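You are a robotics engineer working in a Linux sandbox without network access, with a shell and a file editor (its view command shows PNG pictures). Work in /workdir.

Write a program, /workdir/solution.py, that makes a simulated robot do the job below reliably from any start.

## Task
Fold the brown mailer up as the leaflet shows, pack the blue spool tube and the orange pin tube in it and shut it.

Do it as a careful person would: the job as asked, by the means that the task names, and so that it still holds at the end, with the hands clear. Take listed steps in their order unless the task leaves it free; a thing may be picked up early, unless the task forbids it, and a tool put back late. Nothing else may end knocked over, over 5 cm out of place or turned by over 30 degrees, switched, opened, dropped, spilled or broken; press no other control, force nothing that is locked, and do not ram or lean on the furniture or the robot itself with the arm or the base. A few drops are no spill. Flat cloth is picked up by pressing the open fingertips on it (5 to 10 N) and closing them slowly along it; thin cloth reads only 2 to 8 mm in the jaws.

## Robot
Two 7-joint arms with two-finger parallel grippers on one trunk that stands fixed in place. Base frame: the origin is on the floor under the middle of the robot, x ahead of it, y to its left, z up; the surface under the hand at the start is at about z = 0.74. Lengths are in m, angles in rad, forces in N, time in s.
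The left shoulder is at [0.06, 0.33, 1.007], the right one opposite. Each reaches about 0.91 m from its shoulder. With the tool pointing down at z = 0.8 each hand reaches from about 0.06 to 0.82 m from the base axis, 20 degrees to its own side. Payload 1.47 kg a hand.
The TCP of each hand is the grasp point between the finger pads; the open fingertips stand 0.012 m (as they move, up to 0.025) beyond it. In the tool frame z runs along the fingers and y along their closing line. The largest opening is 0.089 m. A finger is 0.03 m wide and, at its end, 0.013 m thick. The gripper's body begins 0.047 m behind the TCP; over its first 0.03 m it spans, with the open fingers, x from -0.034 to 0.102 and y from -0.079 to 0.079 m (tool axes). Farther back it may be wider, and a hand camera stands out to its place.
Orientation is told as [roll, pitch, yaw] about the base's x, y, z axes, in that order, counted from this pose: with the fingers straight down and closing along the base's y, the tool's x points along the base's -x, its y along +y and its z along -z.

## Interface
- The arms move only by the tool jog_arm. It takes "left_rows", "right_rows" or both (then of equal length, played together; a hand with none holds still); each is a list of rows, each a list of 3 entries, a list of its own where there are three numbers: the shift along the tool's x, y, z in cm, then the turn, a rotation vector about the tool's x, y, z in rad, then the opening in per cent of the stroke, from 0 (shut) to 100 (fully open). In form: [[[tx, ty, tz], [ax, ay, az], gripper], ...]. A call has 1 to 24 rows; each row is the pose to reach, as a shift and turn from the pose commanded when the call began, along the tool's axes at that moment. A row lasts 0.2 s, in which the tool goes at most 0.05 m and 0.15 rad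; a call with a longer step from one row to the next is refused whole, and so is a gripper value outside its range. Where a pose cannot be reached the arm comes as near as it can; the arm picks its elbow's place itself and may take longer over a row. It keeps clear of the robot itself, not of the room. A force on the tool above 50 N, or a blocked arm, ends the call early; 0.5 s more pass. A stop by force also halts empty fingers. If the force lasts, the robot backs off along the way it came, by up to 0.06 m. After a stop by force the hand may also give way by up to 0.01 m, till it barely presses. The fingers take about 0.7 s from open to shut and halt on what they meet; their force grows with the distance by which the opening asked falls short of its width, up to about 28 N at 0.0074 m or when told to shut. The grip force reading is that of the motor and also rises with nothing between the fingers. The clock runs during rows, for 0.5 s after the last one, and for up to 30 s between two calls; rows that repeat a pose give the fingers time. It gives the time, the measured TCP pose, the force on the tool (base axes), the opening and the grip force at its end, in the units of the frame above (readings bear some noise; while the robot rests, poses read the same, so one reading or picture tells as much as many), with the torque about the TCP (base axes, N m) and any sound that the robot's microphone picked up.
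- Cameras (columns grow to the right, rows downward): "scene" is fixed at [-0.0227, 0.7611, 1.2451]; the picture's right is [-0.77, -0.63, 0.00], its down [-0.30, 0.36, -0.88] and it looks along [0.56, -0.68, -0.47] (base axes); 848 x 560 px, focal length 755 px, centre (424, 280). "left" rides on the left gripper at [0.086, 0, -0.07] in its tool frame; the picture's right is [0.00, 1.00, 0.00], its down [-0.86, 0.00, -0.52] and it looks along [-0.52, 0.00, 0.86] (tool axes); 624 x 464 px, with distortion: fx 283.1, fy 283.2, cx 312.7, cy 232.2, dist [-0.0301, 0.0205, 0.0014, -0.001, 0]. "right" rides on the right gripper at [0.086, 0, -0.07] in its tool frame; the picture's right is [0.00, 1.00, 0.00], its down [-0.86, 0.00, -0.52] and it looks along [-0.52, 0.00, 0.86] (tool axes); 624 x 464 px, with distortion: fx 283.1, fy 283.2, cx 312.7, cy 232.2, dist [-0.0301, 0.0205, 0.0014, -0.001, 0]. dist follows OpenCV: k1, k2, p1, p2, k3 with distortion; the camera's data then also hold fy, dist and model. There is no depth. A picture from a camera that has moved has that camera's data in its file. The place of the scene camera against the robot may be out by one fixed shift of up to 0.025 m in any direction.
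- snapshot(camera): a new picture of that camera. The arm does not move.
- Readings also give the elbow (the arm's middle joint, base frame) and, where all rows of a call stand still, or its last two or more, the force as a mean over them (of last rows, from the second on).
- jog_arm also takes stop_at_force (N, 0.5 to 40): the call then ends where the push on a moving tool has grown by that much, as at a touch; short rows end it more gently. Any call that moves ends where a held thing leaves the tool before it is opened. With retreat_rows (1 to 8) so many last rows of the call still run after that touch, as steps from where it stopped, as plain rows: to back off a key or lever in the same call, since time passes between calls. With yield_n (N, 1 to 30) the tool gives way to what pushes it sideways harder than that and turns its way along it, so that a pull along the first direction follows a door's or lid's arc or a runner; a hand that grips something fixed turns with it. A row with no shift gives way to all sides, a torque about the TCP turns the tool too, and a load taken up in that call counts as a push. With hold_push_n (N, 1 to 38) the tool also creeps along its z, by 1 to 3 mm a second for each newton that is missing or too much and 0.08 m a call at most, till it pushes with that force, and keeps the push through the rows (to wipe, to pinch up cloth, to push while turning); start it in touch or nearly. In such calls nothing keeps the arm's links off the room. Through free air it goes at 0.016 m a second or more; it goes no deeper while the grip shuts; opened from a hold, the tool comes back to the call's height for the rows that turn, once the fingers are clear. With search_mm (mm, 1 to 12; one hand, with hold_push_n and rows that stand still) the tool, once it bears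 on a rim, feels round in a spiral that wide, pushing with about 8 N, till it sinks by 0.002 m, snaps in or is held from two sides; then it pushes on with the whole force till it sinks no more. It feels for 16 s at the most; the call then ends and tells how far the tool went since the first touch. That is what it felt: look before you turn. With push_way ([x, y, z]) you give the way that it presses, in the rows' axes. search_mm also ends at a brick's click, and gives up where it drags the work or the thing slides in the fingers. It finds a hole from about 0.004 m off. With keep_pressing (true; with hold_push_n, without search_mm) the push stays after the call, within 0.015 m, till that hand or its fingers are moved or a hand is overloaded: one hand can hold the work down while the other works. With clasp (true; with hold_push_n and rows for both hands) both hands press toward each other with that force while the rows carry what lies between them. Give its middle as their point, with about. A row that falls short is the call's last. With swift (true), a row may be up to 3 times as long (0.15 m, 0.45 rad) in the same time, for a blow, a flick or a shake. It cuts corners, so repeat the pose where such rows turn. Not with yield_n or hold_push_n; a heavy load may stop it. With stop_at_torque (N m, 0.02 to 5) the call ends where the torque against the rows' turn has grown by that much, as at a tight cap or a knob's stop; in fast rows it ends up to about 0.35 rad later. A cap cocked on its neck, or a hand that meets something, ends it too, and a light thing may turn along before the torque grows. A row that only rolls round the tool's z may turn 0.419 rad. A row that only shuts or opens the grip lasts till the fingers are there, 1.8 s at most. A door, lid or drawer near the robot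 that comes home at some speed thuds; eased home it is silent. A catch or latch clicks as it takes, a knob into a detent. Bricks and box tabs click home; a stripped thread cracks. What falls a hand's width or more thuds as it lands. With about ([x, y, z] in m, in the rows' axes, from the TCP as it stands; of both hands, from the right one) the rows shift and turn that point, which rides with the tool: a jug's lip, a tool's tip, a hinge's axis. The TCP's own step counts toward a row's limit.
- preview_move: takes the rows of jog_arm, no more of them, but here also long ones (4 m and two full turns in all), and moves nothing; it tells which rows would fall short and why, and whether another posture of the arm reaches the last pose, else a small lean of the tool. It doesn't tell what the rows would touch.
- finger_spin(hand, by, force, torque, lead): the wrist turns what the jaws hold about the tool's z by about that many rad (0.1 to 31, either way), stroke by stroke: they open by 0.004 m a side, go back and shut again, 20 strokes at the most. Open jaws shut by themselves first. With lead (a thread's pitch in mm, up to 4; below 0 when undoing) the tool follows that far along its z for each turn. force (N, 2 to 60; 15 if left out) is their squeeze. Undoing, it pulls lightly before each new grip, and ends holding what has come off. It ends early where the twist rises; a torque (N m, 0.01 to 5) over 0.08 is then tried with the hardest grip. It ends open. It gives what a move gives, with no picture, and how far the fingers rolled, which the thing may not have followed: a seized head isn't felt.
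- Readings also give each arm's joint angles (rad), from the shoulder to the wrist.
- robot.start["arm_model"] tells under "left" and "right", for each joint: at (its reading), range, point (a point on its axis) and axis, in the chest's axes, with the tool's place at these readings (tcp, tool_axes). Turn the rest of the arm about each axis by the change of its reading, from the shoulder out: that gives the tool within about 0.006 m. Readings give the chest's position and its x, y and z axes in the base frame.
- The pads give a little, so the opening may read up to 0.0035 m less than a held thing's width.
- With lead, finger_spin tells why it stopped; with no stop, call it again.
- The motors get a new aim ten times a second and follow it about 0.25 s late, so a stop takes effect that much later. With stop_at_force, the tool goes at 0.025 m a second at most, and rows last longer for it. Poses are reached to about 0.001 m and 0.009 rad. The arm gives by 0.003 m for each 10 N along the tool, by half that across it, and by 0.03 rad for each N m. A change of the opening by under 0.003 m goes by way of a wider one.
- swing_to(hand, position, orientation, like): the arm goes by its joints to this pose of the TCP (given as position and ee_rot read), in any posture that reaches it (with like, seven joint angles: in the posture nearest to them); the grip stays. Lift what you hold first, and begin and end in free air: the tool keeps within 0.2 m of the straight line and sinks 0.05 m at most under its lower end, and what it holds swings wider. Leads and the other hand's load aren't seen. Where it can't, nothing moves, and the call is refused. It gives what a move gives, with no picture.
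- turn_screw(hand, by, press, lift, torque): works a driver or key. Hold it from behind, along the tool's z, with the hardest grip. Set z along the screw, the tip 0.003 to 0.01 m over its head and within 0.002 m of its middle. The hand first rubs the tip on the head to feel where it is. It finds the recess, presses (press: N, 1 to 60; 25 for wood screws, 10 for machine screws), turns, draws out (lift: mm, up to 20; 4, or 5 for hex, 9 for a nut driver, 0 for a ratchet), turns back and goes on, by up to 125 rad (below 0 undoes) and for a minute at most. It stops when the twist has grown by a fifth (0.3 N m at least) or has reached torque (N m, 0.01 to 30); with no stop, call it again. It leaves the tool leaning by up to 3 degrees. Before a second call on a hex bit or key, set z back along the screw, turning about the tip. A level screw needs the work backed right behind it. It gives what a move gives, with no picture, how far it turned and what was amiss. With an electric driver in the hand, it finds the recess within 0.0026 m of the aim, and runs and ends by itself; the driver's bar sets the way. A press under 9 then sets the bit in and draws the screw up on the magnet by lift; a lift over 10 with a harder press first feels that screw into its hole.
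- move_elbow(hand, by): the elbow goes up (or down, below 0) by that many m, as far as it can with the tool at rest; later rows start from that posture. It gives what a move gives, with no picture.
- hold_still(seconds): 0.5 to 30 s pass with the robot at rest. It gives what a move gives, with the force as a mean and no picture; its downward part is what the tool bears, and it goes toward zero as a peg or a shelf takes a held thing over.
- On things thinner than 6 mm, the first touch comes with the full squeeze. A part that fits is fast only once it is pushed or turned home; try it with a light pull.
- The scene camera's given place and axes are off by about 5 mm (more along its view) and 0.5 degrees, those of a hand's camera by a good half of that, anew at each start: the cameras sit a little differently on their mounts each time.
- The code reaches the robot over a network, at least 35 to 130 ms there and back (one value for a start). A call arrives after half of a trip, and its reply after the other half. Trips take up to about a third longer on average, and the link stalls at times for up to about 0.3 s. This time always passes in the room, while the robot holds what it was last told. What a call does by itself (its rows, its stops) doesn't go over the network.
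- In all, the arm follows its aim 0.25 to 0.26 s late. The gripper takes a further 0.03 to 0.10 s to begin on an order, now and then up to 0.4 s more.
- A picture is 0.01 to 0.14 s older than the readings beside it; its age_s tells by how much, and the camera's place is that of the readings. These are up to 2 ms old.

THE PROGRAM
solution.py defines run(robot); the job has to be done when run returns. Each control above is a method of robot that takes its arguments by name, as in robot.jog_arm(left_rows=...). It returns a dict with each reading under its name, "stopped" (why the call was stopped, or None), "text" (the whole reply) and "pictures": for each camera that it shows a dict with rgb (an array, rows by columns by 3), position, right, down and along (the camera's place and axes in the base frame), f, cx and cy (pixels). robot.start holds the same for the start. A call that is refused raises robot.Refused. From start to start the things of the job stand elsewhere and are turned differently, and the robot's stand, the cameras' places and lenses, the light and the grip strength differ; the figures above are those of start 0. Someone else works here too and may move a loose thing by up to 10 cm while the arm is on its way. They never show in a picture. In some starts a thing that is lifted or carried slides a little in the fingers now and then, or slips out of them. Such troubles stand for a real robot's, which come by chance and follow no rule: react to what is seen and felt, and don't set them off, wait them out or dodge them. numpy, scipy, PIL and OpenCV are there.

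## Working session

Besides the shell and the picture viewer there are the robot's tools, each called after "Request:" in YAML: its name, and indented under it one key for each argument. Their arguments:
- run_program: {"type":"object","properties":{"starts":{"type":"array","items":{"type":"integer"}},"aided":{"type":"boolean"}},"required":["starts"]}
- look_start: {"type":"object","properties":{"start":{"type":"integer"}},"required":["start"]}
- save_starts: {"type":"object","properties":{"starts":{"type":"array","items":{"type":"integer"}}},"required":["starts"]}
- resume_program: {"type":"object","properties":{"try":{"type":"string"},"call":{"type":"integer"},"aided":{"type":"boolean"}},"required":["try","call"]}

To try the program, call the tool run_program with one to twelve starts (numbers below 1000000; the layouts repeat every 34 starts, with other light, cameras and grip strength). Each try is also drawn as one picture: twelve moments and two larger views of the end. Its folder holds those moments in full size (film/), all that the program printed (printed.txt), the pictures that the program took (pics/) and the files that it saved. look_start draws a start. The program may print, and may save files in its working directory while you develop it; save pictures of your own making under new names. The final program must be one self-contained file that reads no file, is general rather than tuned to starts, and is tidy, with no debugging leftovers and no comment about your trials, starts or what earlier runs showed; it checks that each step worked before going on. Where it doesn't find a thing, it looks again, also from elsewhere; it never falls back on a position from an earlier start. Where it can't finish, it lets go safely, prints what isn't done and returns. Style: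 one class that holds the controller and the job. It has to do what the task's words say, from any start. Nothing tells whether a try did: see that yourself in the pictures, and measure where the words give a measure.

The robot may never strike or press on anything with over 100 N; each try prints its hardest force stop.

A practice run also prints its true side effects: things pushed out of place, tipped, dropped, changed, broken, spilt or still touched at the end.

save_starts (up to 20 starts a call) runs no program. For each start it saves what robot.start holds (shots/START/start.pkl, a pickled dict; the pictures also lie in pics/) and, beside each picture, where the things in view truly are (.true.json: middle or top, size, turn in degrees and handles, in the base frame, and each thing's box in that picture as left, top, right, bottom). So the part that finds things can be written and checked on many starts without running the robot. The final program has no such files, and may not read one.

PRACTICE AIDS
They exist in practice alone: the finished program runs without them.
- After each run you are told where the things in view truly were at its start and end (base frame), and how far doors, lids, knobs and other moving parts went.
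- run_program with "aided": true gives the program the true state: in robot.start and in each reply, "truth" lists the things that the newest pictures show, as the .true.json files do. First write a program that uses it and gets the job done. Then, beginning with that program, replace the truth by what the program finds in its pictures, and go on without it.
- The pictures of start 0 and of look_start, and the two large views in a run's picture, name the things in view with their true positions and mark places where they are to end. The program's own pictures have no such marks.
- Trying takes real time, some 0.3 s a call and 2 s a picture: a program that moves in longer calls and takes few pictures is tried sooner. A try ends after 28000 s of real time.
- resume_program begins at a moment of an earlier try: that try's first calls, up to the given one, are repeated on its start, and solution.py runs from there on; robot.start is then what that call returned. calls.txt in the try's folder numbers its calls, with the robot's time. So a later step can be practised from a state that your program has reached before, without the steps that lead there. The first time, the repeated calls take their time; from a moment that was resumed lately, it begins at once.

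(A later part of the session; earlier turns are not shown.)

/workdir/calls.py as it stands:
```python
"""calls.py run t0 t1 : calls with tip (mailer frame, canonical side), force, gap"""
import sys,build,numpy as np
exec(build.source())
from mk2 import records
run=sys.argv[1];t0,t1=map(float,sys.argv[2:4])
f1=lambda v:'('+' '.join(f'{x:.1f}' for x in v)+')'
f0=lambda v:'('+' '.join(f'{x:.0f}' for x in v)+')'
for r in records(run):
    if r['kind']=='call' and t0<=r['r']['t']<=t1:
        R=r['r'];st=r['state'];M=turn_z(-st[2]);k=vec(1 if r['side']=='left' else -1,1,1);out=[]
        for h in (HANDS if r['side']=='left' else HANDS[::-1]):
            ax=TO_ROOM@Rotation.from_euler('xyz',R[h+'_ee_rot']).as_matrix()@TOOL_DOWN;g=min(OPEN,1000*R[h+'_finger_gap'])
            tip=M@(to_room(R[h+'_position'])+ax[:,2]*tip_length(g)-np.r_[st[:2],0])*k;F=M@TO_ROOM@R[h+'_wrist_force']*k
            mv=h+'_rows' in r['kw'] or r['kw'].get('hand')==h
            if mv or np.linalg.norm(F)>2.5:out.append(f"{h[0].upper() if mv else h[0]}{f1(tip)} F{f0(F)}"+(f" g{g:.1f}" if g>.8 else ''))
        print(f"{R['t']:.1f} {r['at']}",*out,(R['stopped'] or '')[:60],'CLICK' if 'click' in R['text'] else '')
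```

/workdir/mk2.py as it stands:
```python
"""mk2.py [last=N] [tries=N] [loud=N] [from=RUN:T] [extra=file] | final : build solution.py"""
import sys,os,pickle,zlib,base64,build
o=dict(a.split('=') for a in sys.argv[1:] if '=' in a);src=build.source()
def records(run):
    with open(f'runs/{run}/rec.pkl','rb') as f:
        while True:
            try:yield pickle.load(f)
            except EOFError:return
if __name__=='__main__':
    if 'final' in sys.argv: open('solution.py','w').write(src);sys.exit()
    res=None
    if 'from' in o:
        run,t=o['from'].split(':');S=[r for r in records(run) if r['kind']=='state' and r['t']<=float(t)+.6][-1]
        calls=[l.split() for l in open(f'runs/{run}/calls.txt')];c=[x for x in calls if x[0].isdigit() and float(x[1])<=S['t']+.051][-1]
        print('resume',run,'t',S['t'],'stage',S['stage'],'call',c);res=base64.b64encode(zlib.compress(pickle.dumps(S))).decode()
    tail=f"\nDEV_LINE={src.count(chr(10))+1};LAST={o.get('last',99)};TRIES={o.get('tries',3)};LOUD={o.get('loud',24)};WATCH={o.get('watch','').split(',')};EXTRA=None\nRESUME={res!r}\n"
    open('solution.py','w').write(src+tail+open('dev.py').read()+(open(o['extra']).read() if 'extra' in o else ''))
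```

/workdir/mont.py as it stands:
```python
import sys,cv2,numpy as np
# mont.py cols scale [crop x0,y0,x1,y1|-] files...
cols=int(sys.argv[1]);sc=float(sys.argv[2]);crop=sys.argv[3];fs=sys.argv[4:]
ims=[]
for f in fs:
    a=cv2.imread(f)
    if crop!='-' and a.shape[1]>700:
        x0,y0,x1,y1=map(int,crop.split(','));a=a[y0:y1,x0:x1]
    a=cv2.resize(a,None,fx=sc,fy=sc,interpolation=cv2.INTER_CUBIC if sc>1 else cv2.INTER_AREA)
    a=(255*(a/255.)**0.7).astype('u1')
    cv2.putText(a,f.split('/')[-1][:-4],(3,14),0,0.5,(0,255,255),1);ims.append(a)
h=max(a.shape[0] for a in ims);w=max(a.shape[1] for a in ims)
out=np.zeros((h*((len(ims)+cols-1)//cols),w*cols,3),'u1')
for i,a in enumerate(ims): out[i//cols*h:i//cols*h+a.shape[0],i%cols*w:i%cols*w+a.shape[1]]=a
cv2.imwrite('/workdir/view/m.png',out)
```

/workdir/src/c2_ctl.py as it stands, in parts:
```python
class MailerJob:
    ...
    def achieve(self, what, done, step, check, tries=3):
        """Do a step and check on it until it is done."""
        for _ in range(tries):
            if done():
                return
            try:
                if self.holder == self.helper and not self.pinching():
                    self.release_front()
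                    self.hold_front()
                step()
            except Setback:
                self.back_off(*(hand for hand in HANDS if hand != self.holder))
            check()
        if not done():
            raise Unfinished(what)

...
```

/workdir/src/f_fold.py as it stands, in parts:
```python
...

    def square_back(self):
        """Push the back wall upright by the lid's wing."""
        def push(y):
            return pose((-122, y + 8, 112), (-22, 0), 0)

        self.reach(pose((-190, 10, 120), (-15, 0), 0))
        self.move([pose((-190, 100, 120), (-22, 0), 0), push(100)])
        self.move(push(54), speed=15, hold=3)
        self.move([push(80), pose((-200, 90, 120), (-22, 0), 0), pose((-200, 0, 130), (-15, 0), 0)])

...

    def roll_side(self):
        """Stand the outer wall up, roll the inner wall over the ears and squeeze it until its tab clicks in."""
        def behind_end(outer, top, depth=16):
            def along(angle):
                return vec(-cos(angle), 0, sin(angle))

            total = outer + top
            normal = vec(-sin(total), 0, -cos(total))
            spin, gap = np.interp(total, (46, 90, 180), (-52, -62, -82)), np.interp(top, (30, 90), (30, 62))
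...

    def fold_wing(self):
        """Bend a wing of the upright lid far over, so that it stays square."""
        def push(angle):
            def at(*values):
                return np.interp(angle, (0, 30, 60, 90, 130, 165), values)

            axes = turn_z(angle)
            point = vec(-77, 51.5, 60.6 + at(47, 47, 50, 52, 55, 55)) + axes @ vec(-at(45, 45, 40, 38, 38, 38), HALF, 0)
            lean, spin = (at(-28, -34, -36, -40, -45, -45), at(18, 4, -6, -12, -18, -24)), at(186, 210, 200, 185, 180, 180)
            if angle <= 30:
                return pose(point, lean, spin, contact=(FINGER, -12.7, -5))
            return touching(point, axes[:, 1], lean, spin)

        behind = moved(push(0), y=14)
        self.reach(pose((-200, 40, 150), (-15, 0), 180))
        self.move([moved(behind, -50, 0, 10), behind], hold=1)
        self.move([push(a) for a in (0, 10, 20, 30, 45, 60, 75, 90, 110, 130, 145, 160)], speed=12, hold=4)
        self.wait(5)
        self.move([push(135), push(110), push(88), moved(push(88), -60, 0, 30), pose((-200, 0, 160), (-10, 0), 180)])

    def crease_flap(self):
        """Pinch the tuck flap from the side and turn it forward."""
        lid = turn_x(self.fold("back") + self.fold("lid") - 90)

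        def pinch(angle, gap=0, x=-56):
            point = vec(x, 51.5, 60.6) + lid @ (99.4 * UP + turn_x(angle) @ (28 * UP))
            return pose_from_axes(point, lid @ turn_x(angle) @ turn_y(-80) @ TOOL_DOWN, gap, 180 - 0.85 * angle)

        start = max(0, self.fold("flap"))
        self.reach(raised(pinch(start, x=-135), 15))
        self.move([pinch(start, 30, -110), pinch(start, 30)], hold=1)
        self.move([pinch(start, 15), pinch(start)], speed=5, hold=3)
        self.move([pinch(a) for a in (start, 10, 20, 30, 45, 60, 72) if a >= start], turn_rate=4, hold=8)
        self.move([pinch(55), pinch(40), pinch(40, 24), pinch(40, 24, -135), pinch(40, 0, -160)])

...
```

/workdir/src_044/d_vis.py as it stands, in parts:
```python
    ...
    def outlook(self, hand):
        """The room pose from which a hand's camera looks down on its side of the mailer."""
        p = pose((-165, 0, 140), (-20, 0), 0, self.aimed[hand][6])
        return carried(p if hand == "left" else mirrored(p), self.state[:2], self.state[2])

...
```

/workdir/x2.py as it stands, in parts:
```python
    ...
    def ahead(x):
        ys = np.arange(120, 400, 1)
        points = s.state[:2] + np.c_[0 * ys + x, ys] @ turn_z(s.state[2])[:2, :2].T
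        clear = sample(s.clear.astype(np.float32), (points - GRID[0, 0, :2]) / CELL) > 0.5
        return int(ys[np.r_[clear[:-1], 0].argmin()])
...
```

```bash
cd /workdir; grep -n "def tuckin" -A42 steps_v1.py | cut -c1-260; ls runs/041_start25 | head; for s in 1 2 4 5 6 8 11 15; do echo "--- $s"; awk '/^== 9/{f=1} f' runs/047_start$s/log.txt | grep watch | sed -e 's/  watch//; s/tuck_in://; s/press_lid:/P/' | cut -c1-150 | head -6; done
```

```text
209:def tuckin(s):
210-    s.go(right=press(-11),v=5,hold=2);s.show('hold');s.snap('right');s.frame()
211-    def fix(p,b,r=37):
212-        lean=(-12,np.interp(p-b,(-85,-48,5,55),(-19,-12,4,14)));R=rot(lean,180);n=onflap(p,b,0)[1];m=R.T@n
213-        pt=onflap(p,b,r+7 if m[1]>0 else r,26)[0]+n*14.2*abs(m[0])+(7*R[:,1] if m[1]>0 else 0)
214-        N=V(0,sin(p),cos(p));g=(N@(V(0,51.5,60.6)-pt)+np.interp(p,(28,38),(0,2))+14.2*abs(N@R[:,0]))/(N@R[:,1]) if p<55 else 56
215-        return P(pt,lean,180,g,off=(0,-g/2,0))
216-    def top(p,d,g,ly):
217-        N=V(0,sin(p),cos(p));lean=(-12,ly)
218-        return P(V(26,51.5-d*cos(p),60.6+d*sin(p))+N*(1.5+14.2*abs(N@rot(lean,180)[:,0])),lean,180,g,off=(0,g/2,0))
219-    s.swing('left',P((-60,40,260),(-10,0),180));s.go([up(fix(90,35),45),up(fix(90,35),10)],hold=1,free=True)
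220-    for A in (((90,35),(88,45),(87,55)),((87,65),(86,75),(85,85)),((75,85),(62,85),(50,85),(38,86)),((36,98),(35,111)),((31,112,36),(27,112,34)),((22,110,27),(16,103,18))):
221-        s.A.update(lid=90-A[-1][0],tuck=A[-1][1]);s.go([fix(*a) for a in A],v=8,hold=2);s.show(A[-1]);s.snap('scene')
222-    a=s.cmd('left');d=np.linalg.norm((a[:3]+rot(a[3:5],180)[:,1]*a[6]/2-V(26,51.5,60.6))[1:]);print(d,a)
223-    for A in (((15,d,52,-15),),((8,d,52,-8),),((0,d,52,-2),),((-4,d,52,0),),((-7,d,52,0),)):
224-        s.A.update(lid=min(90,90-A[-1][0]),tuck=90+max(0,A[-1][0])*.6);s.go([top(*a) for a in A],v=6,hold=2);s.show(A[-1][0]);s.snap('scene')
225-    wait(s,6);s.go(up(top(0,d,52,0),60),v=8);s.snap('scene','off');s.go(right=up(s.cmd('right'),40));s.go(P((-200,0,200),(0,0),180),P((200,0,200),(0,0),0));s.snap('scene','shut');wait(s,20);s.snap('scene','later')
226-def lid(s):
227-    pinchH(s,1);wing(s,1);side(s,1,P((-200,0,170),(-10,0),180));unpinch(s,1);s.snap('scene');s.frame()
228-    pinchH(s,-1);wing(s,-1);tuck(s);close(s)
calls.txt
film
film.png
log.txt
pics
printed.txt
q.txt
solution.py
--- 1
 822 1477 d(0 -1 0) (8 37 91 91) F(-1 -1 0) F(1 -1 15) g56.3
 825 1479 d(0 -1 0) (18 57 91 91) F(-1 -0 5) F(1 -1 16) g57.1
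 829 1481 d(0 -1 0) (64 53 91 91) F(2 -2 2) F(1 -0 16) g53.6
 832 1484 d(1 6 -3) (82 50 91 91) F(-1 -4 2) F(2 2 12) g50.2
 835 1486 d(1 6 -4) (89 40 91 91) F(-0 1 2) F(2 2 12) g36.9
 838 P1464 d(1 6 -4) (87 29 91 91) F(0 3 9) F(1 2 12) g53.2
--- 2
 786 1477 d(1 -0 -1) (2 37 92 92) F(-1 1 -0) F(1 -1 18) g56.3
 790 1479 d(1 -0 -1) (11 71 92 92) F(-2 -0 4) F(1 -1 17) g57.0
 794 1481 d(1 -0 -1) (58 72 92 92) F(-0 -3 1) F(0 -1 17) g55.0
 796 1484 d(1 -0 -1) (69 90 92 92) F(-3 -6 6) F(0 -2 17) g50.6
 800 1486 d(2 5 -2) (82 66 92 92) F(0 -3 1) F(0 1 16) g36.6
 803 P1464 d(2 5 -2) (87 40 92 92) F(-1 2 10) F(1 1 17) g53.7
--- 4
 777 1477 d(0 1 -0) (5 37 91 92) F(-1 0 0) F(1 -1 17) g56.7
 780 1479 d(0 1 -0) (14 68 91 92) F(1 -1 4) F(-0 -0 17) g56.8
 784 1481 d(0 1 -0) (59 70 91 92) F(-1 -4 4) F(-1 0 18) g53.9
 786 1484 d(0 1 -0) (70 88 91 92) F(-1 -5 3) F(-1 -1 17) g49.9
 790 1486 d(1 4 -1) (82 70 91 92) F(-1 -4 1) F(1 -1 17) g36.4
 793 P1464 d(1 4 -1) (87 40 91 92) F(1 3 9) F(1 -2 18) g53.8
--- 5
 772 1477 d(-1 0 -0) (1 37 92 90) F(0 -1 -1) F(1 -2 17) g55.9
 774 1479 d(-1 0 -0) (1 37 92 90) F(0 -0 0) F(1 -3 18) g55.9
 778 1481 d(-1 0 -0) (43 27 92 90) F(-4 -5 12) F(1 -2 18) g56.8
 780 1484 d(-1 2 -0) (58 18 92 90) F(-5 -13 18) F(0 0 16) g55.1
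 784 1486 d(-0 11 -3) (81 -36 92 90) F(-1 -1 5) F(3 2 16) g36.0
 787 P1464 d(-0 11 -3) (97 -58 92 90) F(-4 -1 8) F(4 2 15) g53.5
--- 6
 720 1477 d(1 -1 0) (1 37 92 91) F(-0 0 0) F(0 -1 18) g56.3
 724 1479 d(1 -1 0) (10 71 92 91) F(-0 -1 5) F(1 -1 17) g57.2
 728 1481 d(1 -1 0) (58 73 92 91) F(-0 -3 2) F(1 -1 17) g54.0
 730 1484 d(1 -1 0) (70 88 92 91) F(-2 -7 5) F(1 -1 16) g51.0
 733 1486 d(2 5 -3) (78 75 92 91) F(-2 -3 1) F(1 2 15) g38.0
 736 P1464 d(2 5 -3) (87 39 92 91) F(0 2 10) F(1 1 15) g53.7
--- 8
 714 1477 d(1 0 -0) (2 37 92 90) F(0 0 -1) F(1 -0 15) g55.8
 716 1479 d(1 0 -0) (2 37 92 90) F(1 -0 -0) F(-1 -1 16) g55.8
 720 1481 d(1 0 -0) (44 26 92 90) F(-3 -4 12) F(0 -0 14) g57.1
 723 1484 d(1 1 -0) (56 22 92 90) F(-5 -13 19) F(1 -1 14) g55.8
 725 1486 d(2 7 -2) (82 -32 92 90) F(3 0 3) F(2 3 12) g37.2
 728 P1464 d(2 7 -2) (94 -62 92 90) F(-2 -2 6) F(2 3 12) g52.9
--- 11
 735 1477 d(0 1 1) (1 37 92 92) F(0 1 -0) F(-0 -1 17) g56.4
 739 1479 d(0 1 1) (10 72 92 92) F(-0 -1 5) F(1 -2 17) g56.9
 743 1481 d(0 1 1) (57 73 92 92) F(-1 -4 1) F(1 -2 17) g54.4
 745 1484 d(0 1 1) (67 92 92 92) F(-3 -5 5) F(-0 -1 16) g50.2
 749 1486 d(1 6 -1) (75 79 92 92) F(-1 -3 3) F(1 1 18) g37.1
 752 P1464 d(1 6 -1) (87 40 92 92) F(-2 3 9) F(2 2 18) g53.5
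--- 15
 706 1477 d(-0 1 1) (1 37 92 92) F(1 0 1) F(1 -3 17) g56.6
 709 1479 d(-0 1 1) (11 69 92 92) F(-1 -0 4) F(1 -2 17) g57.0
 714 1481 d(-0 1 1) (60 66 92 92) F(-0 -4 3) F(1 -2 16) g54.3
 716 1484 d(-0 1 1) (70 87 92 92) F(1 -5 2) F(1 -2 16) g50.9
 720 1486 d(1 9 -2) (77 70 92 92) F(-3 -3 2) F(1 1 16) g37.1
 723 P1464 d(1 9 -2) (87 39 92 92) F(-1 3 10) F(1 2 18) g53.0
```

```bash
cd /workdir; ls runs/047_start3/pics | tail -80 | tr '\n' ' '; grep -n "" runs/047_start3/calls.txt | sed -n '/ 73[0-9]\./,/ 76[0-9]\./p' | cut -c1-90 | head -30
```

```text
440_right.json 440_right.png 443_scene.json 443_scene.png 444_right.json 444_right.png 447_left.json 447_left.png 448_right.json 448_right.png 449_scene.json 449_scene.png 458_scene.json 458_scene.png 459_right.json 459_right.png 461_scene.json 461_scene.png 462_right.json 462_right.png 464_scene.json 464_scene.png 465_right.json 465_right.png 467_scene.json 467_scene.png 468_right.json 468_right.png 470_scene.json 470_scene.png 471_right.json 471_right.png 474_scene.json 474_scene.png 475_right.json 475_right.png 478_scene.json 478_scene.png 479_right.json 479_right.png 482_left.json 482_left.png 483_right.json 483_right.png 484_scene.json 484_scene.png 493_scene.json 493_scene.png 494_right.json 494_right.png 496_scene.json 496_scene.png 497_right.json 497_right.png 499_scene.json 499_scene.png 500_right.json 500_right.png 502_scene.json 502_scene.png 503_right.json 503_right.png 505_scene.json 505_scene.png 506_right.json 506_right.png 509_scene.json 509_scene.png 510_right.json 510_right.png 513_scene.json 513_scene.png 514_right.json 514_right.png 517_left.json 517_left.png 518_right.json 518_right.png 519_scene.json 519_scene.png 382:382 730.2 s jog_arm
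383:383 734.8 s swing_to
384:384 737.1 s jog_arm
385:385 737.1 s snapshot
386:386 737.3 s snapshot
387:387 740.5 s jog_arm
388:388 740.6 s snapshot
389:389 740.7 s snapshot
390:390 744.8 s jog_arm
391:391 744.9 s snapshot
392:392 745.0 s snapshot
393:393 746.8 s jog_arm
394:394 746.9 s snapshot
395:395 747.0 s snapshot
396:396 749.2 s jog_arm
397:397 749.3 s snapshot
398:398 749.4 s snapshot
399:399 752.3 s jog_arm
400:400 752.4 s snapshot
401:401 752.5 s snapshot
402:402 759.1 s hold_still
403:403 761.5 s jog_arm
```

```bash
cd /workdir; P=runs/047_start3/pics; python3 mont.py 3 1.8 290,110,570,340 $P/458_scene.png $P/461_scene.png $P/464_scene.png $P/467_scene.png $P/470_scene.png $P/474_scene.png; cp view/m.png view/a.png;  python3 mont.py 3 0.8 - $P/459_right.png $P/462_right.png $P/465_right.png $P/468_right.png $P/471_right.png $P/475_right.png; cat runs/041_start25/log.txt | tail -22 | cut -c1-200
```

```text
(38, 86) t 490.9 (49) l [ 25.  -29.3 102.7] F[-1.  -1.6  1.7] gap54.1 | r [ 96.3 -12.7  58. ] F[ 0.9 -2.9  9.7]  
  SNAP  s (array([0., 0., 1.]), 0.0, 0) bw=91 fw=90 liw=91 llw=91 low=90 lwt=88 l=49 rfe=90 riw=88 rlw=91 row=90 rwt=92 tf=86
(35, 111) t 492.6 (56) l [ 24.8 -19.8  89.6] F[-0.2 -2.7  1.7] gap50.6 | r [ 96.3 -12.7  58. ] F[ 1.7 -2.9 10.8]  
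  SNAP  s (array([0., 0., 1.]), 0.0, 0) bw=91 fw=90 liw=91 llw=91 low=90 lwt=88 l=54 rfe=90 riw=88 rlw=91 row=90 rwt=92 tf=108
(27, 112, 34) t 494.1 (62) l [ 24.9 -19.1  82.9] F[-0.2 -3.4  5.9] gap50.6 | r [ 96.3 -12.7  58. ] F[ 1.4 -1.3 11.3]  
  SNAP  s (array([0., 0., 1.]), 0.0, 0) bw=91 fw=90 liw=91 llw=91 low=90 lwt=88 l=58 rfe=90 riw=88 rlw=91 row=90 rwt=92 tf=112
(16, 103, 18) t 495.6 (68) l [ 23.8 -27.8  77.6] F[0.6 1.4 2. ] gap38.5 | r [ 95.8 -12.2  58. ] F[ 0.2 -2.1 10.7]  
  SNAP  s (array([-1., -3.,  1.]), 2.0, 0) bw=91 fw=90 liw=91 llw=91 low=90 lwt=88 l=69 rfe=90 riw=88 rlw=91 row=90 rwt=92 tf=114
67.81707974270783 [ 25.37979035 -30.01775645  75.98135512 -12.         -19.         180.          36.18123953]
15 t 497.1 (74) l [ 25.4 -36.   76.7] F[-1.   2.5  2.2] gap52.8 | r [ 95.9 -12.2  58. ] F[ 0.5 -1.5 10.5]  
  SNAP  s (array([-1., -3.,  1.]), 2.0, 0) bw=91 fw=89 liw=91 llw=91 low=90 lwt=88 l=70 rfe=90 riw=88 rlw=91 row=90 rwt=92 tf=103
8 t 498.4 (79) l [ 25.4 -40.4  70.4] F[0.  0.4 0.7] gap52.5 | r [ 96.  -12.2  58. ] F[ 0.2 -2.5  9.4]  
  SNAP  s (array([-1., -3.,  1.]), 2.0, 0) bw=91 fw=89 liw=91 llw=91 low=90 lwt=88 l=80 rfe=90 riw=88 rlw=91 row=90 rwt=92 tf=98
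0 t 499.9 (85) l [ 25.9 -41.6  65. ] F[0.6 0.4 3.6] gap52.5 | r [ 96.  -12.2  58. ] F[ 1.  -1.6 10.3]  
  SNAP  s (array([-1., -3.,  1.]), 2.0, 0) bw=91 fw=89 liw=91 llw=91 low=90 lwt=88 l=88 rfe=90 riw=88 rlw=91 row=90 rwt=92 tf=92
-4 t 501.2 (90) l [ 25.9 -41.8  61.7] F[-1.7  0.9  3.8] gap52.5 | r [ 96.  -12.1  58. ] F[ 1.4 -2.3  9.8]  
  SNAP  s (array([-1., -3.,  1.]), 2.0, 0) bw=91 fw=89 liw=91 llw=91 low=90 lwt=88 l=91 rfe=90 riw=88 rlw=91 row=90 rwt=92 tf=88
-7 t 502.5 (95) l [ 26.  -39.4  60.8] F[-1.2  1.1  7.7] gap52.9 | r [ 96.  -12.1  58. ] F[-0.2 -1.6  9.7]  
  SNAP  s (array([-1., -3.,  1.]), 2.0, 0) bw=91 fw=89 liw=91 llw=91 low=90 lwt=88 l=91 rfe=90 riw=88 rlw=91 row=90 rwt=92 tf=88
  SNAP off s (array([-1., -3.,  1.]), 2.0, 0) bw=91 fw=89 liw=91 llw=91 low=90 lwt=88 l=91 rfe=90 riw=88 rlw=91 row=90 rwt=92 tf=88
  SNAP shut s (array([-1., -3.,  1.]), 2.0, 0) bw=91 fw=89 lbe=90 liw=91 llw=91 low=90 lwt=88 l=91 rfe=89 riw=88 rlw=91 row=90 rwt=92
  SNAP later s (array([-1., -3.,  1.]), 2.0, 0) bw=91 fw=89 lbe=90 liw=91 llw=91 low=90 lwt=88 l=91 rfe=89 riw=88 rlw=91 row=90 rwt=92
```

View /workdir/view/a.png

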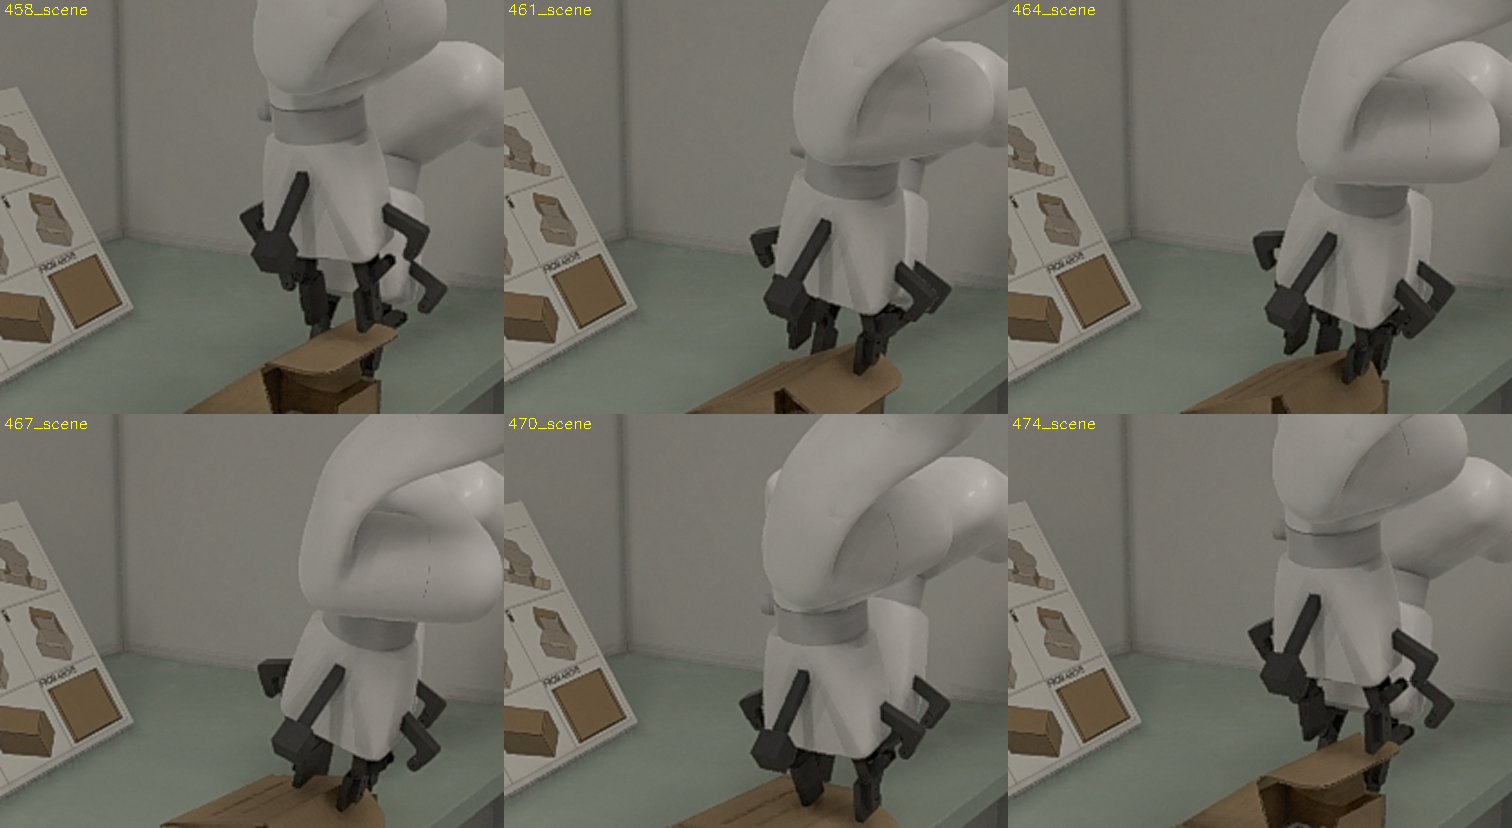

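View /workdir/view/m.png

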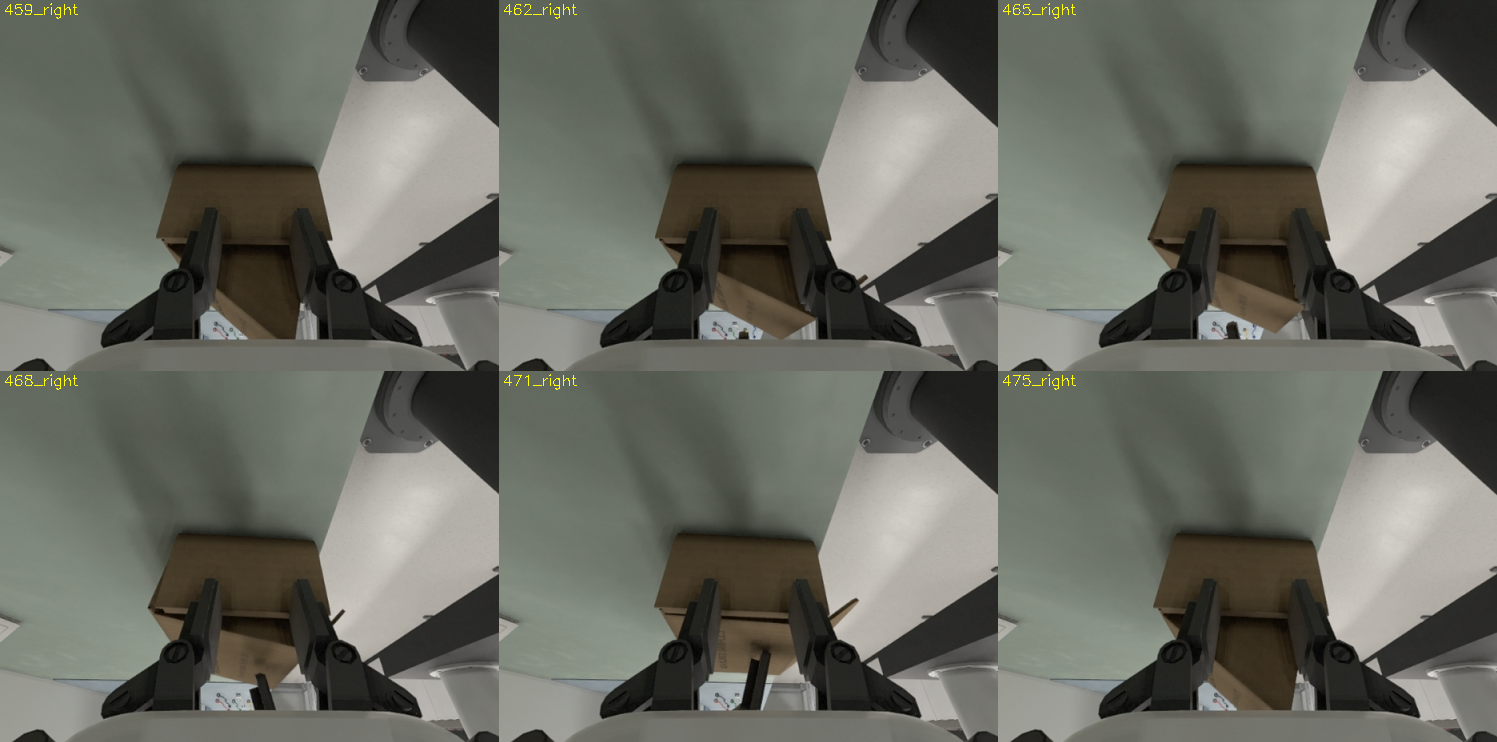

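```bash
cd /workdir; for s in 1 2 3 4 5 6 7 8 9 10 11 15; do echo "--- $s: $(grep '^>' runs/047_start$s/log.txt | awk '{printf "%s ", $2}' | sed 's/crease_back_ear press_back_ear/E/g; s/fold_front_ear lift_side/FL/g; s/hold_front/h/g; s/crease_back fold_front fold_back/W/; s/roll_side/R/g; s/lay_out/d/g; s/fold_wing/w/g; s/crease_flap/f/g; s/tuck_in/T/g; s/square_back/Q/g')"; grep -E "SETBACK|FAILED|REFUSED" runs/047_start$s/log.txt | cut -c1-110 | sort | uniq -c; done; echo; for s in 1 5 8 11; do echo "--- $s"; awk '/^> crease_flap/{f=1} f' runs/047_start$s/log.txt | grep -E "track|^>" | sed -e 's/ [lr][tio]=90\/[0-9]*//g; s/ [lr][fb]e=90[?\/][0-9]*//g' | cut -c1-170; done
```

```text
--- 1: park park d d W h E Q FL R h E FL R R pack pack pack pack pack h w h w f T T T 
      2   SETBACK stopped (left hand): the held thing left the tool; the commanded pose is now the measured one
      1   SETBACK stopped in row 7 (right hand): the force on the tool passed its limit at 50 N (the readings are from
      1   SETBACK the tube slipped out
--- 2: park park d d d W h E Q FL Q R h E FL R pack pack h w h w w w f T T T 
--- 3: park park park d d W h E Q FL Q R h E FL R pack pack h w h w f T T T 
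      1   SETBACK stopped (left hand): the held thing left the tool; the commanded pose is now the measured one
--- 4: park d d d d W h E Q FL R h E FL R pack pack pack pack h w h w f T T T 
      1   SETBACK stopped (left hand): the held thing left the tool; the commanded pose is now the measured one
      1   SETBACK the grip missed
--- 5: park d d d d W h E press_back_ear press_back_ear Q FL R h E fold_front_ear FL R pack pack h w h w f T T T 
--- 6: park park d d W h E Q FL Q R h E FL R pack pack h w h w f T T T 
--- 7: park park d d W h E Q FL Q R h E fold_front_ear FL R pack pack pack pack pack pack 
      4   SETBACK stopped in row 1 (right hand): the force on the tool changed by as much as was asked; the commanded 
      1   SETBACK the tube slipped out
--- 8: park d d d d d W h E Q FL Q R h E FL R pack pack h w h w f T T T 
--- 9: park park d d W h E Q FL R h E fold_front_ear FL R pack pack h w h w f T T T 
--- 10: park d d d d d W h E Q FL R h E FL R pack pack h w h w f T T 
--- 11: park park d d d W h E Q FL R h E FL R pack pack h w h w f T T T 
--- 15: park park d d d W h E Q FL R h E FL R pack pack h w h w f T T T 

--- 1
> crease_flap l 767
  track 790 (-21.3 492.2 -0.2) err(-0.3 0.2 -0.2) sh0.89 bw=88/84 lid=0/8 tuck=35?
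  track 802 (-19.2 490.5 -0.4) err(-0.2 0.5 -0.4) sh0.95 lid=1/8 tuck=38
> tuck_in l 802
  track 860 (-18.4 497.5 -3.6) err(-0.4 0.5 0.4) sh0.85 lid=51 tuck=33
> tuck_in l 860
  track 916 (-18.6 497.6 -3.5) err(-0.6 0.6 0.5) sh0.79 lid=52 tuck=32
> tuck_in l 916
  track 972 (-18.7 497.6 -3.5) err(-0.7 0.6 -0.5) sh0.79 lid=54 tuck=31
--- 5
> crease_flap l 715
  track 739 (-23.9 498.0 0.3) err(1.1 1.0 0.3) sh0.97 tuck=120?
  track 751 (-24.0 497.8 0.2) err(1.0 0.8 0.2) sh0.98 tuck=120/37
> tuck_in l 751
  track 810 (-23.7 509.0 -3.2) err(0.3 -0.0 -0.2) sh0.90 bw=87 lid=59/56 tuck=114/-28
> tuck_in l 810
  track 869 (-23.7 509.0 -3.2) err(1.3 0.0 -0.2) sh0.85 lid=59 tuck=102/-16
> tuck_in l 869
  track 927 (-23.7 509.0 -3.3) err(1.3 -0.0 -0.3) sh0.84 lid=59 tuck=102/-10
--- 8
> crease_flap l 660
  track 683 (-21.7 489.1 -0.0) err(-0.7 0.1 -0.0) sh0.96 tuck=120/37
  track 696 (-21.6 489.0 0.2) err(-0.6 -0.0 0.2) sh0.98 tuck=120/37
> tuck_in l 696
  track 750 (-59.5 491.2 -5.1) err(-0.5 0.2 -0.1) sh0.82 fw=86 lid=22/46 tuck=58/-31 lw=87/92
> tuck_in l 750
  track 811 (-59.5 491.4 -5.0) err(-0.5 0.4 -0.0) sh0.82 fw=86? lid=57 tuck=116/-21 lw=87/92
> tuck_in l 811
  track 866 (-59.8 491.4 -5.0) err(-0.8 0.4 -0.0) sh0.61 fw=85 lid=56 tuck=117/-21 lw=87/92
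--- 11
> crease_flap l 678
  track 701 (-22.7 488.9 -1.3) err(-0.7 -1.1 -1.3) sh0.96 tuck=35? lw=93
  track 714 (-21.3 489.2 -0.7) err(-0.3 -0.8 -0.7) sh0.94 tuck=35
> tuck_in l 714
  track 776 (-19.3 495.0 -2.1) err(0.7 0.0 -0.1) sh0.89 lid=53 tuck=40 lo=98/90
> tuck_in l 776
  track 834 (-18.4 500.7 -4.1) err(-0.4 -0.3 -0.1) sh0.84 lid=54 tuck=41 lo=99/90
> tuck_in l 834
  track 892 (-17.1 503.3 -4.5) err(-0.1 0.3 -0.5) sh0.89 lid=76/94 tuck=93/85 lo=98/90
```

```bash
cd /workdir; awk '/^== 5/{f=1} f' runs/047_start7/log.txt | sed -e 's/ [lr][tio]=90\/[0-9]*//g; s/ [lr][fb]e=90[?\/][0-9]*//g' | cut -c1-170 | head -48
```

```text
== 5 pack the blue spool tube t=510 real=1394
> pack l 510
  tube blue 515 l (-426 534 90 0) err(-1.4 -1.2 0.1 -0.0) 
  tube blue 517 l (-426 534 90 0) err(-1.2 -1.1 0.3 -0.0) 
  track 524 (-21.5 488.9 0.5) err(-1.5 0.9 -0.5) sh0.98
  track 540 (-20.2 493.4 1.2) err(-0.2 0.4 0.2) sh0.99
  tube blue 543 l (-17 506 181 3) err(2.0 -0.5 -0.1 -0.0) 
== 6 pack the orange pin tube t=543 real=1456
> pack r 543
  tube oran 546 r (345 472 90 0) err(-0.4 -0.2 0.8 -0.0) 
  tube oran 548 r (345 472 90 0) err(0.1 -0.2 0.8 -0.0) 
  track 555 (-20.3 493.4 1.5) err(-0.3 0.4 0.5) sh0.98
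   561 set_down:1058 lF(-0 1 0) g0.0 rF(-1 -2 -0) g73.8 stopped in row 11 (right hand): the held thing left the tool; the commanded pose is now the measured one heard: th
  SETBACK the tube slipped out
  track 572 (-20.2 493.4 1.3) err(-0.2 0.4 0.3) sh0.98
  tube oran 575 r (132 470 27 3) err(19.1 4.7 19.9 3.0) 
> pack r 575
  tube oran 580 r (115 463 10 0) err(2.5 -2.0 3.1 -0.0) 
  tube oran 582 r (114 462 13 0) err(0.8 -3.2 5.7 -0.0) 
   583 pick:1046 lF(-0 -0 -1) g0.0 rF(-3 -6 31) g89.6 
   584 pick:1047 lF(1 1 -0) g0.0 rF(3 -2 5) g89.6 stopped in row 1 (right hand): the force on the tool changed by as much as was asked; the commanded pose now lies on the
  SETBACK stopped in row 1 (right hand): the force on the tool changed by as much as was asked; the commanded pose now lies on the row's line, as far along as t
  track 593 (-22.3 494.1 3.4) err(-0.3 1.1 -0.6) sh0.98
  tube oran 597 r (134 467 202 3) err(20.5 2.3 15.3 3.0) 
> pack r 597
  tube oran 601 r (115 462 191 0) err(1.9 -2.7 4.4 -0.0) 
  tube oran 603 r (114 462 192 0) err(1.1 -3.0 4.8 -0.0) 
   604 pick:1046 lF(1 -1 1) g0.0 rF(-3 -5 29) g89.3 
   605 pick:1047 lF(1 1 -0) g0.0 rF(1 -1 5) g90.3 stopped in row 1 (right hand): the force on the tool changed by as much as was asked; the commanded pose now lies on the
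  SETBACK stopped in row 1 (right hand): the force on the tool changed by as much as was asked; the commanded pose now lies on the row's line, as far along as t
  track 614 (-27.3 495.3 7.3) err(-1.3 0.3 -0.7) sh0.97
  tube oran 618 r (125 469 197 3) err(12.1 4.3 9.7 3.0) 
> pack r 618
  tube oran 623 r (113 463 10 0) err(0.3 -2.3 3.3 -0.0) 
  tube oran 624 r (113 462 191 0) err(0.4 -3.1 3.6 -0.0) 
   625 pick:1046 lF(2 -0 0) g0.0 rF(-3 -7 31) g89.6 
   626 pick:1047 lF(1 0 -0) g0.0 rF(0 -3 4) g89.6 stopped in row 1 (right hand): the force on the tool changed by as much as was asked; the commanded pose now lies on the
  SETBACK stopped in row 1 (right hand): the force on the tool changed by as much as was asked; the commanded pose now lies on the row's line, as far along as t
  track 636 (-25.1 495.3 10.4) err(-1.1 0.3 -0.6) sh0.97
  tube oran 640 r (121 466 14 3) err(4.5 1.5 5.7 3.0) 
> pack r 640
  tube oran 644 r (115 464 11 0) err(-0.5 -1.4 2.5 -0.0) 
  tube oran 646 r (116 461 12 0) err(0.1 -3.6 4.2 -0.0) 
   647 pick:1046 lF(-1 0 -1) g0.0 rF(-6 -4 26) g87.9 
   648 pick:1047 lF(0 1 0) g0.0 rF(2 -2 8) g87.5 stopped in row 1 (right hand): the force on the tool changed by as much as was asked; the commanded pose now lies on the 
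  SETBACK stopped in row 1 (right hand): the force on the tool changed by as much as was asked; the commanded pose now lies on the row's line, as far along as t
  track 658 (-19.2 496.3 12.2) err(-0.2 0.3 0.2) sh0.97
  tube oran 662 r (127 468 190 3) err(0.8 1.3 2.7 3.0) 
```

```bash
cd /workdir; F='s/ [lr][tio]=90\/[0-9]*//g; s/ [lr][fb]e=90[?\/][0-9]*//g; s/; the commanded pose is now the measured one//; s/stopped in row/row/; s/the held thing left the tool/LEFT/'; for s in 1 4; do echo "--- $s"; awk '/^== 5/{f=1} /^== 7/{f=0} f' runs/047_start$s/log.txt | sed -e "$F" | cut -c1-150 ; done; echo --- 3;  grep -B4 -A3 SETBACK runs/047_start3/log.txt | sed -e "$F" | cut -c1-150; echo --- 1; grep -B4 -A3 "SETBACK.*50 N" runs/047_start1/log.txt | sed -e "$F" | cut -c1-190; python3 calls.py 047_start7 548 563 | cut -c1-150
```

```text
--- 1
== 5 pack the blue spool tube t=526 real=1445
> pack l 526
  tube blue 532 l (-300 671 -90 0) err(-1.3 -1.5 0.1 -0.0) 
  tube blue 533 l (-300 670 90 0) err(-1.0 -2.4 0.3 -0.0) 
  track 540 (-20.0 488.8 -0.2) err(-1.0 0.8 -0.2) sh0.97 bw=86 lid=1/5
   544 step:1084 lF(0 -2 0) g17.8 rF(-0 -1 0) g0.4 stopped (left hand): LEFT heard: thud stopped (left hand): the held thing left the tool; the comman
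  SETBACK stopped (left hand): LEFT
  track 551 (-19.9 488.7 -0.3) err(-0.9 0.7 -0.3) sh0.97 bw=86? lid=2/5
  tube blue 554 l (-293 643 32 3) err(-8.4 3.2 -35.3 3.0) 
> pack l 554
  tube blue 559 l (-288 639 68 0) err(-2.6 -1.1 0.8 -0.0) 
  tube blue 561 l (-287 638 67 0) err(-1.9 -2.3 0.3 -0.0) 
  track 568 (-20.0 488.8 -0.2) err(-1.0 0.8 -0.2) sh0.97 bw=86/84 lid=1/5
   571 step:1084 lF(0 0 -1) g17.8 rF(0 1 0) g0.4 stopped (left hand): LEFT heard: thud stopped (left hand): the held thing left the tool; the commande
  SETBACK stopped (left hand): LEFT
  track 578 (-20.0 488.7 -0.3) err(-1.0 0.7 -0.3) sh0.95 bw=86? lid=2/5
  tube blue 582 l (-291 617 54 3) err(0.1 -8.2 -9.9 3.0) 
> pack l 582
  tube blue 587 l (-292 624 65 0) err(-1.4 -1.3 0.6 -0.0) 
  tube blue 589 l (-292 623 65 0) err(-1.4 -2.2 0.6 -0.0) 
   597 step:1081 lF(-1 0 -0) g16.9 rF(-0 0 1) g0.4 row 2 (left hand): LEFT heard: thud stopped in row 2 (left hand): the held thing left the tool; the
   598 step:1081 lF(-0 -0 -1) g16.9 rF(1 1 -0) g0.4 row 1 (left hand): LEFT stopped in row 1 (left hand): the held thing left the tool; the commanded 
  track 599 (-20.0 488.8 -0.2) err(-1.0 0.8 -0.2) sh0.97 bw=86 lid=1/5
  SETBACK the tube slipped out
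  track 615 (-19.8 488.7 -0.2) err(-0.8 0.7 -0.2) sh0.94 bw=86? lid=2/5
  tube blue 619 l (-327 628 55 3) err(-2.0 -3.2 -9.7 3.0) tilt90
> pack l 619
  tube blue 623 l (-326 629 65 0) err(-1.4 -1.9 0.0 -0.0) tilt90
  tube blue 624 l (-326 629 65 0) err(-1.4 -2.1 0.3 -0.0) tilt90
  track 633 (-19.9 488.8 -0.2) err(-0.9 0.8 -0.2) sh0.97 bw=86 lid=1/5
   641 set_down:1062 lF(0 0 -2) g26.0 rF(1 0 -0) g0.4 row 1 (left hand): the force on the tool changed by as much as was asked; the commanded pose now
  track 647 (-19.9 488.1 -0.3) err(-0.9 1.1 -0.3) sh0.95 bw=87?
  tube blue 651 l (-16 497 179 3) err(1.0 -1.3 -0.6 -0.0) tilt90
== 6 pack the orange pin tube t=651 real=1682
> pack r 651
  tube oran 654 r (344 493 91 0) err(-0.5 0.1 0.5 -0.0) 
  tube oran 656 r (344 493 90 0) err(-0.7 -0.1 0.4 -0.0) 
  track 663 (-19.9 488.0 -0.3) err(-0.9 1.0 -0.3) sh0.96 bw=87/84 lid=1/6
  track 678 (-20.0 488.0 -0.3) err(-1.0 1.0 -0.3) sh0.95 bw=87/84 lid=1/6
  tube oran 682 r (-19 462 180 3) err(0.7 -1.1 0.3 -0.0) 
--- 4
== 5 pack the blue spool tube t=503 real=1421
> pack l 503
  tube blue 509 l (-523 485 125 0) err(0.8 -2.0 -0.2 -0.0) 
  tube blue 510 l (-524 485 125 0) err(0.5 -2.1 -0.1 -0.0) 
  SETBACK the grip missed
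  track 525 (-21.6 489.1 0.0) err(-0.6 -0.9 0.0) sh0.97
  tube blue 529 l (-523 583 -57 0) NONE 
  tube blue 529 l (-523 583 -57 0) NONE 
  tube blue 532 lrs (-524 582 122 0) err(-0.9 -0.5 -0.8 -0.0) 
> pack l 532
  tube blue 540 l (-522 581 -57 0) err(0.5 -2.2 -0.2 -0.0) 
  tube blue 541 l (-522 581 123 0) err(0.8 -2.1 0.1 -0.0) 
  track 550 (-21.5 489.2 -0.0) err(-0.5 -0.8 -0.0) sh0.97
   554 step:1084 lF(-0 -0 0) g18.1 rF(0 -0 -1) g0.0 stopped (left hand): LEFT stopped (left hand): the held thing left the tool; the commanded pose is
  SETBACK stopped (left hand): LEFT
  track 561 (-21.4 489.1 -0.0) err(-0.4 -0.9 -0.0) sh0.97
  tube blue 564 l (-295 516 199 0) NONE 
  tube blue 564 l (-295 516 199 0) NONE 
  tube blue 568 lrs (-296 515 19 0) err(-1.2 -0.9 0.1 -0.0) 
> pack l 568
  tube blue 574 l (-298 514 19 0) err(-2.7 -1.6 0.1 -0.0) 
  tube blue 576 l (-299 514 19 0) err(-3.6 -2.3 0.3 -0.0) 
  track 585 (-21.4 489.3 -0.1) err(-0.4 -0.7 -0.1) sh0.96
   592 set_down:1062 lF(-0 0 -1) g25.6 rF(0 -0 -0) g0.0 row 1 (left hand): the force on the tool changed by as much as was asked; the commanded pose n
  track 599 (-21.0 489.7 -0.2) err(-0.0 -0.3 -0.2) sh0.98 lid=1/4
  tube blue 603 l (-18 499 -0 3) err(0.2 -2.3 -0.1 -0.0) 
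== 6 pack the orange pin tube t=603 real=1615
> pack r 603
  tube oran 606 r (346 434 90 0) err(-0.2 -1.6 0.0 -0.0) 
  tube oran 608 r (346 435 90 0) err(0.4 -1.5 -0.1 -0.0) 
  track 615 (-21.2 489.7 -0.3) err(-0.2 -0.3 -0.3) sh0.96 bw=92/89 lid=0/4
  track 630 (-21.2 489.8 -0.1) err(-0.2 -0.2 -0.1) sh0.97 lid=1/4
  tube oran 634 r (-21 463 181 3) err(-0.1 -0.3 -0.3 -0.0) 
--- 3
> park l 15
  tube blue 21 l (-289 547 -2 0) err(-1.6 0.3 -0.2 -0.0) 
  tube blue 22 l (-290 547 178 0) err(-3.2 0.3 -0.2 -0.0) 
   32 step:921 lF(-0 0 -0) g18.7 rF(-0 -0 0) g88.8 stopped (left hand): LEFT stopped (left hand): the held thing left the tool; the commanded pose is 
  SETBACK stopped (left hand): LEFT
  tube blue 38 l (-348 553 40 0) err(0.2 -0.0 -0.0 -0.0) 
> park l 38
  tube blue 41 l (-349 552 40 0) err(-1.3 -1.0 0.2 -0.0) 
--- 1
   468 roll_side:1354 lF(-6 2 3) g3.9 rF(7 -4 37) g26.2 
   471 roll_side:1355 lF(-6 2 4) g3.9 rF(2 -4 35) g3.5 
   472 roll_side:1356 lF(-6 2 4) g3.9 rF(0 -4 34) g5.9 
   474 roll_side:1357 lF(-0 1 -1) g2.9 rF(1 1 -1) g5.9 row 7 (right hand): the force on the tool passed its limit at 50 N (the readings are from after the stop) stopped in row 7 (right hand)
  SETBACK row 7 (right hand): the force on the tool passed its limit at 50 N (the readings are from after the stop); the commanded pose is now the me
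  track 479 (-46.4 449.4 1.3) err(-0.4 0.4 -0.7) sh0.97 bw=85 lid=1/4 rfe=79/91 rbe=93? ro=44? rt=-5/-0 ri=-7/-11
> roll_side r 479
   501 roll_side:1357 lF(-3 1 -0) g3.2 rF(4 -2 12) g9.6  heard: click
549.1 pick:1046 R(-364.7 -29.9 36.0) F(0 0 0) g88.6  
550.8 pick:1047 R(-364.5 -29.6 9.7) F(1 -0 0) g88.6  
552.6 pick:1048 R(-363.8 -28.9 12.0) F(-0 0 -3) g81.8  
553.9 pick:1052 R(-364.9 -29.8 72.4) F(0 -1 -3) g81.8  
554.9 step:1081 R(-364.3 -29.0 122.8) F(0 0 -2) g81.8  
558.6 step:1088 R(-220.8 -40.1 122.9) F(0 -1 -2) g81.8  
561.2 set_down:1058 R(-56.0 -33.2 105.1) F(1 -1 -0) g73.8 stopped in row 11 (right hand): the held thing left the tool 
```

```bash
cd /workdir
cat geo.py | cut -c1-200 | head -60
```

```text
import numpy as np,cv2,itertools
from scipy.spatial import ConvexHull
from scipy.spatial.transform import Rotation as Rot
import kin
R0=np.diag([-1.,1.,-1.])
def rv(v): return Rot.from_rotvec(np.asarray(v,float)).as_matrix()
def Rx(d): return rv([np.radians(d),0,0])
def Ry(d): return rv([0,np.radians(d),0])
def Rz(d): return rv([0,0,np.radians(d)])
def V(*a): return np.array(a,float)
def tipz(g):
    c=(g/100*0.0888/2-0.00894)/0.055
    return 12+55*(np.sqrt(1-c*c)-0.7643)
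def tool(az,tilt,spin):
    a=np.radians(az)
    return rv(V(-np.sin(a),np.cos(a),0)*np.radians(tilt))@Rz(spin-180)@R0
def bx(x,y,z): return np.array(list(itertools.product(x,y,z)),float)
def cyl(r,z): return np.array([[r*np.cos(a),r*np.sin(a),h] for a in np.arange(0,6.28,.5236) for h in z])
class Part:
    def __init__(s,name,v,step=6):
        s.name=name;h=ConvexHull(v);s.v=v;s.tri=v[h.simplices];s.n=h.equations[:,:3];s.eq=np.unique(np.round(h.equations,4),axis=0)
        P=[]
        for a,b,c in s.tri:
            n=int(max(np.linalg.norm(a-b),np.linalg.norm(b-c),np.linalg.norm(a-c))/step)+1
            P+=[a+(b-a)*i/n+(c-a)*j/n for i in range(n+1) for j in range(n+1-i)]
        P=np.array(P);s.p=P[np.unique(np.round(P/(step*.7)),axis=0,return_index=True)[1]];s.p=np.vstack([s.p,v])
    def sd(s,P): return (P@s.eq[:,:3].T+s.eq[:,3]).max(1)
_H={}
def hand(g):
    g=round(g)
    if g in _H:return _H[g]
    G=g*.444;t=tipz(g);L=[]
    for k in (1,-1):
        m=V(1,k,1)
        L.append(Part('tip',np.vstack([bx((-14.2,14.2),(G,G+7),(t,)),bx((-14.2,14.2),(G,G+12.7),(t-5,t-38))])*m,4))
        L.append(Part('finger',np.vstack([bx((-14,14),(G+2,G+12.7),(t-14,)),bx((-14,14),(G+6,G+34),(t-62,))])*m))
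        L.append(Part('knuckle',np.array([[x,y,z] for x in(-7,7) for y,z in((50,-95),(50,-75),(66,-47),(76,-47),(87,-72))],float)*m))
    L.append(Part('body',np.vstack([bx((-26,26),(-50,50),(-47,)),bx((-33,33),(-52,52),(-90,)),cyl(40,(-150,)),bx((-20,20),(-48,48),(-146,))]),8))
    L.append(Part('cam',bx((-14,14),(-14,14),(-24,2))@Ry(-31).T+V(86,0,-70)))
    L.append(Part('brk',np.vstack([bx((36,),(-5,5),(-128,-116)),bx((86,),(-5,5),(-92,-80))])))
    L.append(Part('motor',bx((-58,-30),(-22,22),(-125,-80)),8))
    L.append(Part('wrist',cyl(42,(-150,-285)),12))
    _H[g]=L;return L
def pose(tip,R,g=0,off=(0,0,0)): return V(*tip)-R@(V(*off)+V(0,0,tipz(g))),R,g
def hpts(ps,skip=()):
    p,R,g=ps;return np.vstack([q.p for q in hand(g) if q.name not in skip])@R.T+p
def dist(ps,P,skip=()):
    p,R,g=ps;Q=(P-p)@R
    return min((q.sd(Q).min(),q.name) for q in hand(g) if q.name not in skip)
def hh(a,b): return max(dist(a,hpts(b)),dist(b,hpts(a)))
EAR=[(0,3),(45,3),(49,6.5),(49,39.5),(19,57),(0,58.4)]
WING=[(0,1.5),(14,4.5),(29,13),(43,27),(52,44),(52,75),(0,93)]
def panels(A):
    """name -> (3D polygon, normal); A: angles fw,bw,lid,tuck,lfe,rfe,lbe,rbe,lw,rw,lo,lt,li,ro,rt,ri"""
    a=lambda k:A.get(k,0);out={}
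    def add(n,o,R,poly): out[n]=(np.array([[x,y,0] for x,y in poly])@R.T+o,R[:,2])
    add('base',V(0,0,1.5),np.eye(3),[(-88,-51.5),(88,-51.5),(88,51.5),(-88,51.5)])
    for n,k in (('f',-1),('b',1)):
        o=V(0,51.5*k,1.5);R=Rx(k*a(n+'w'))
        add(n+'w',o,R,[(-85,0),(85,0),(85,58.4*k),(-85,58.4*k)])
```

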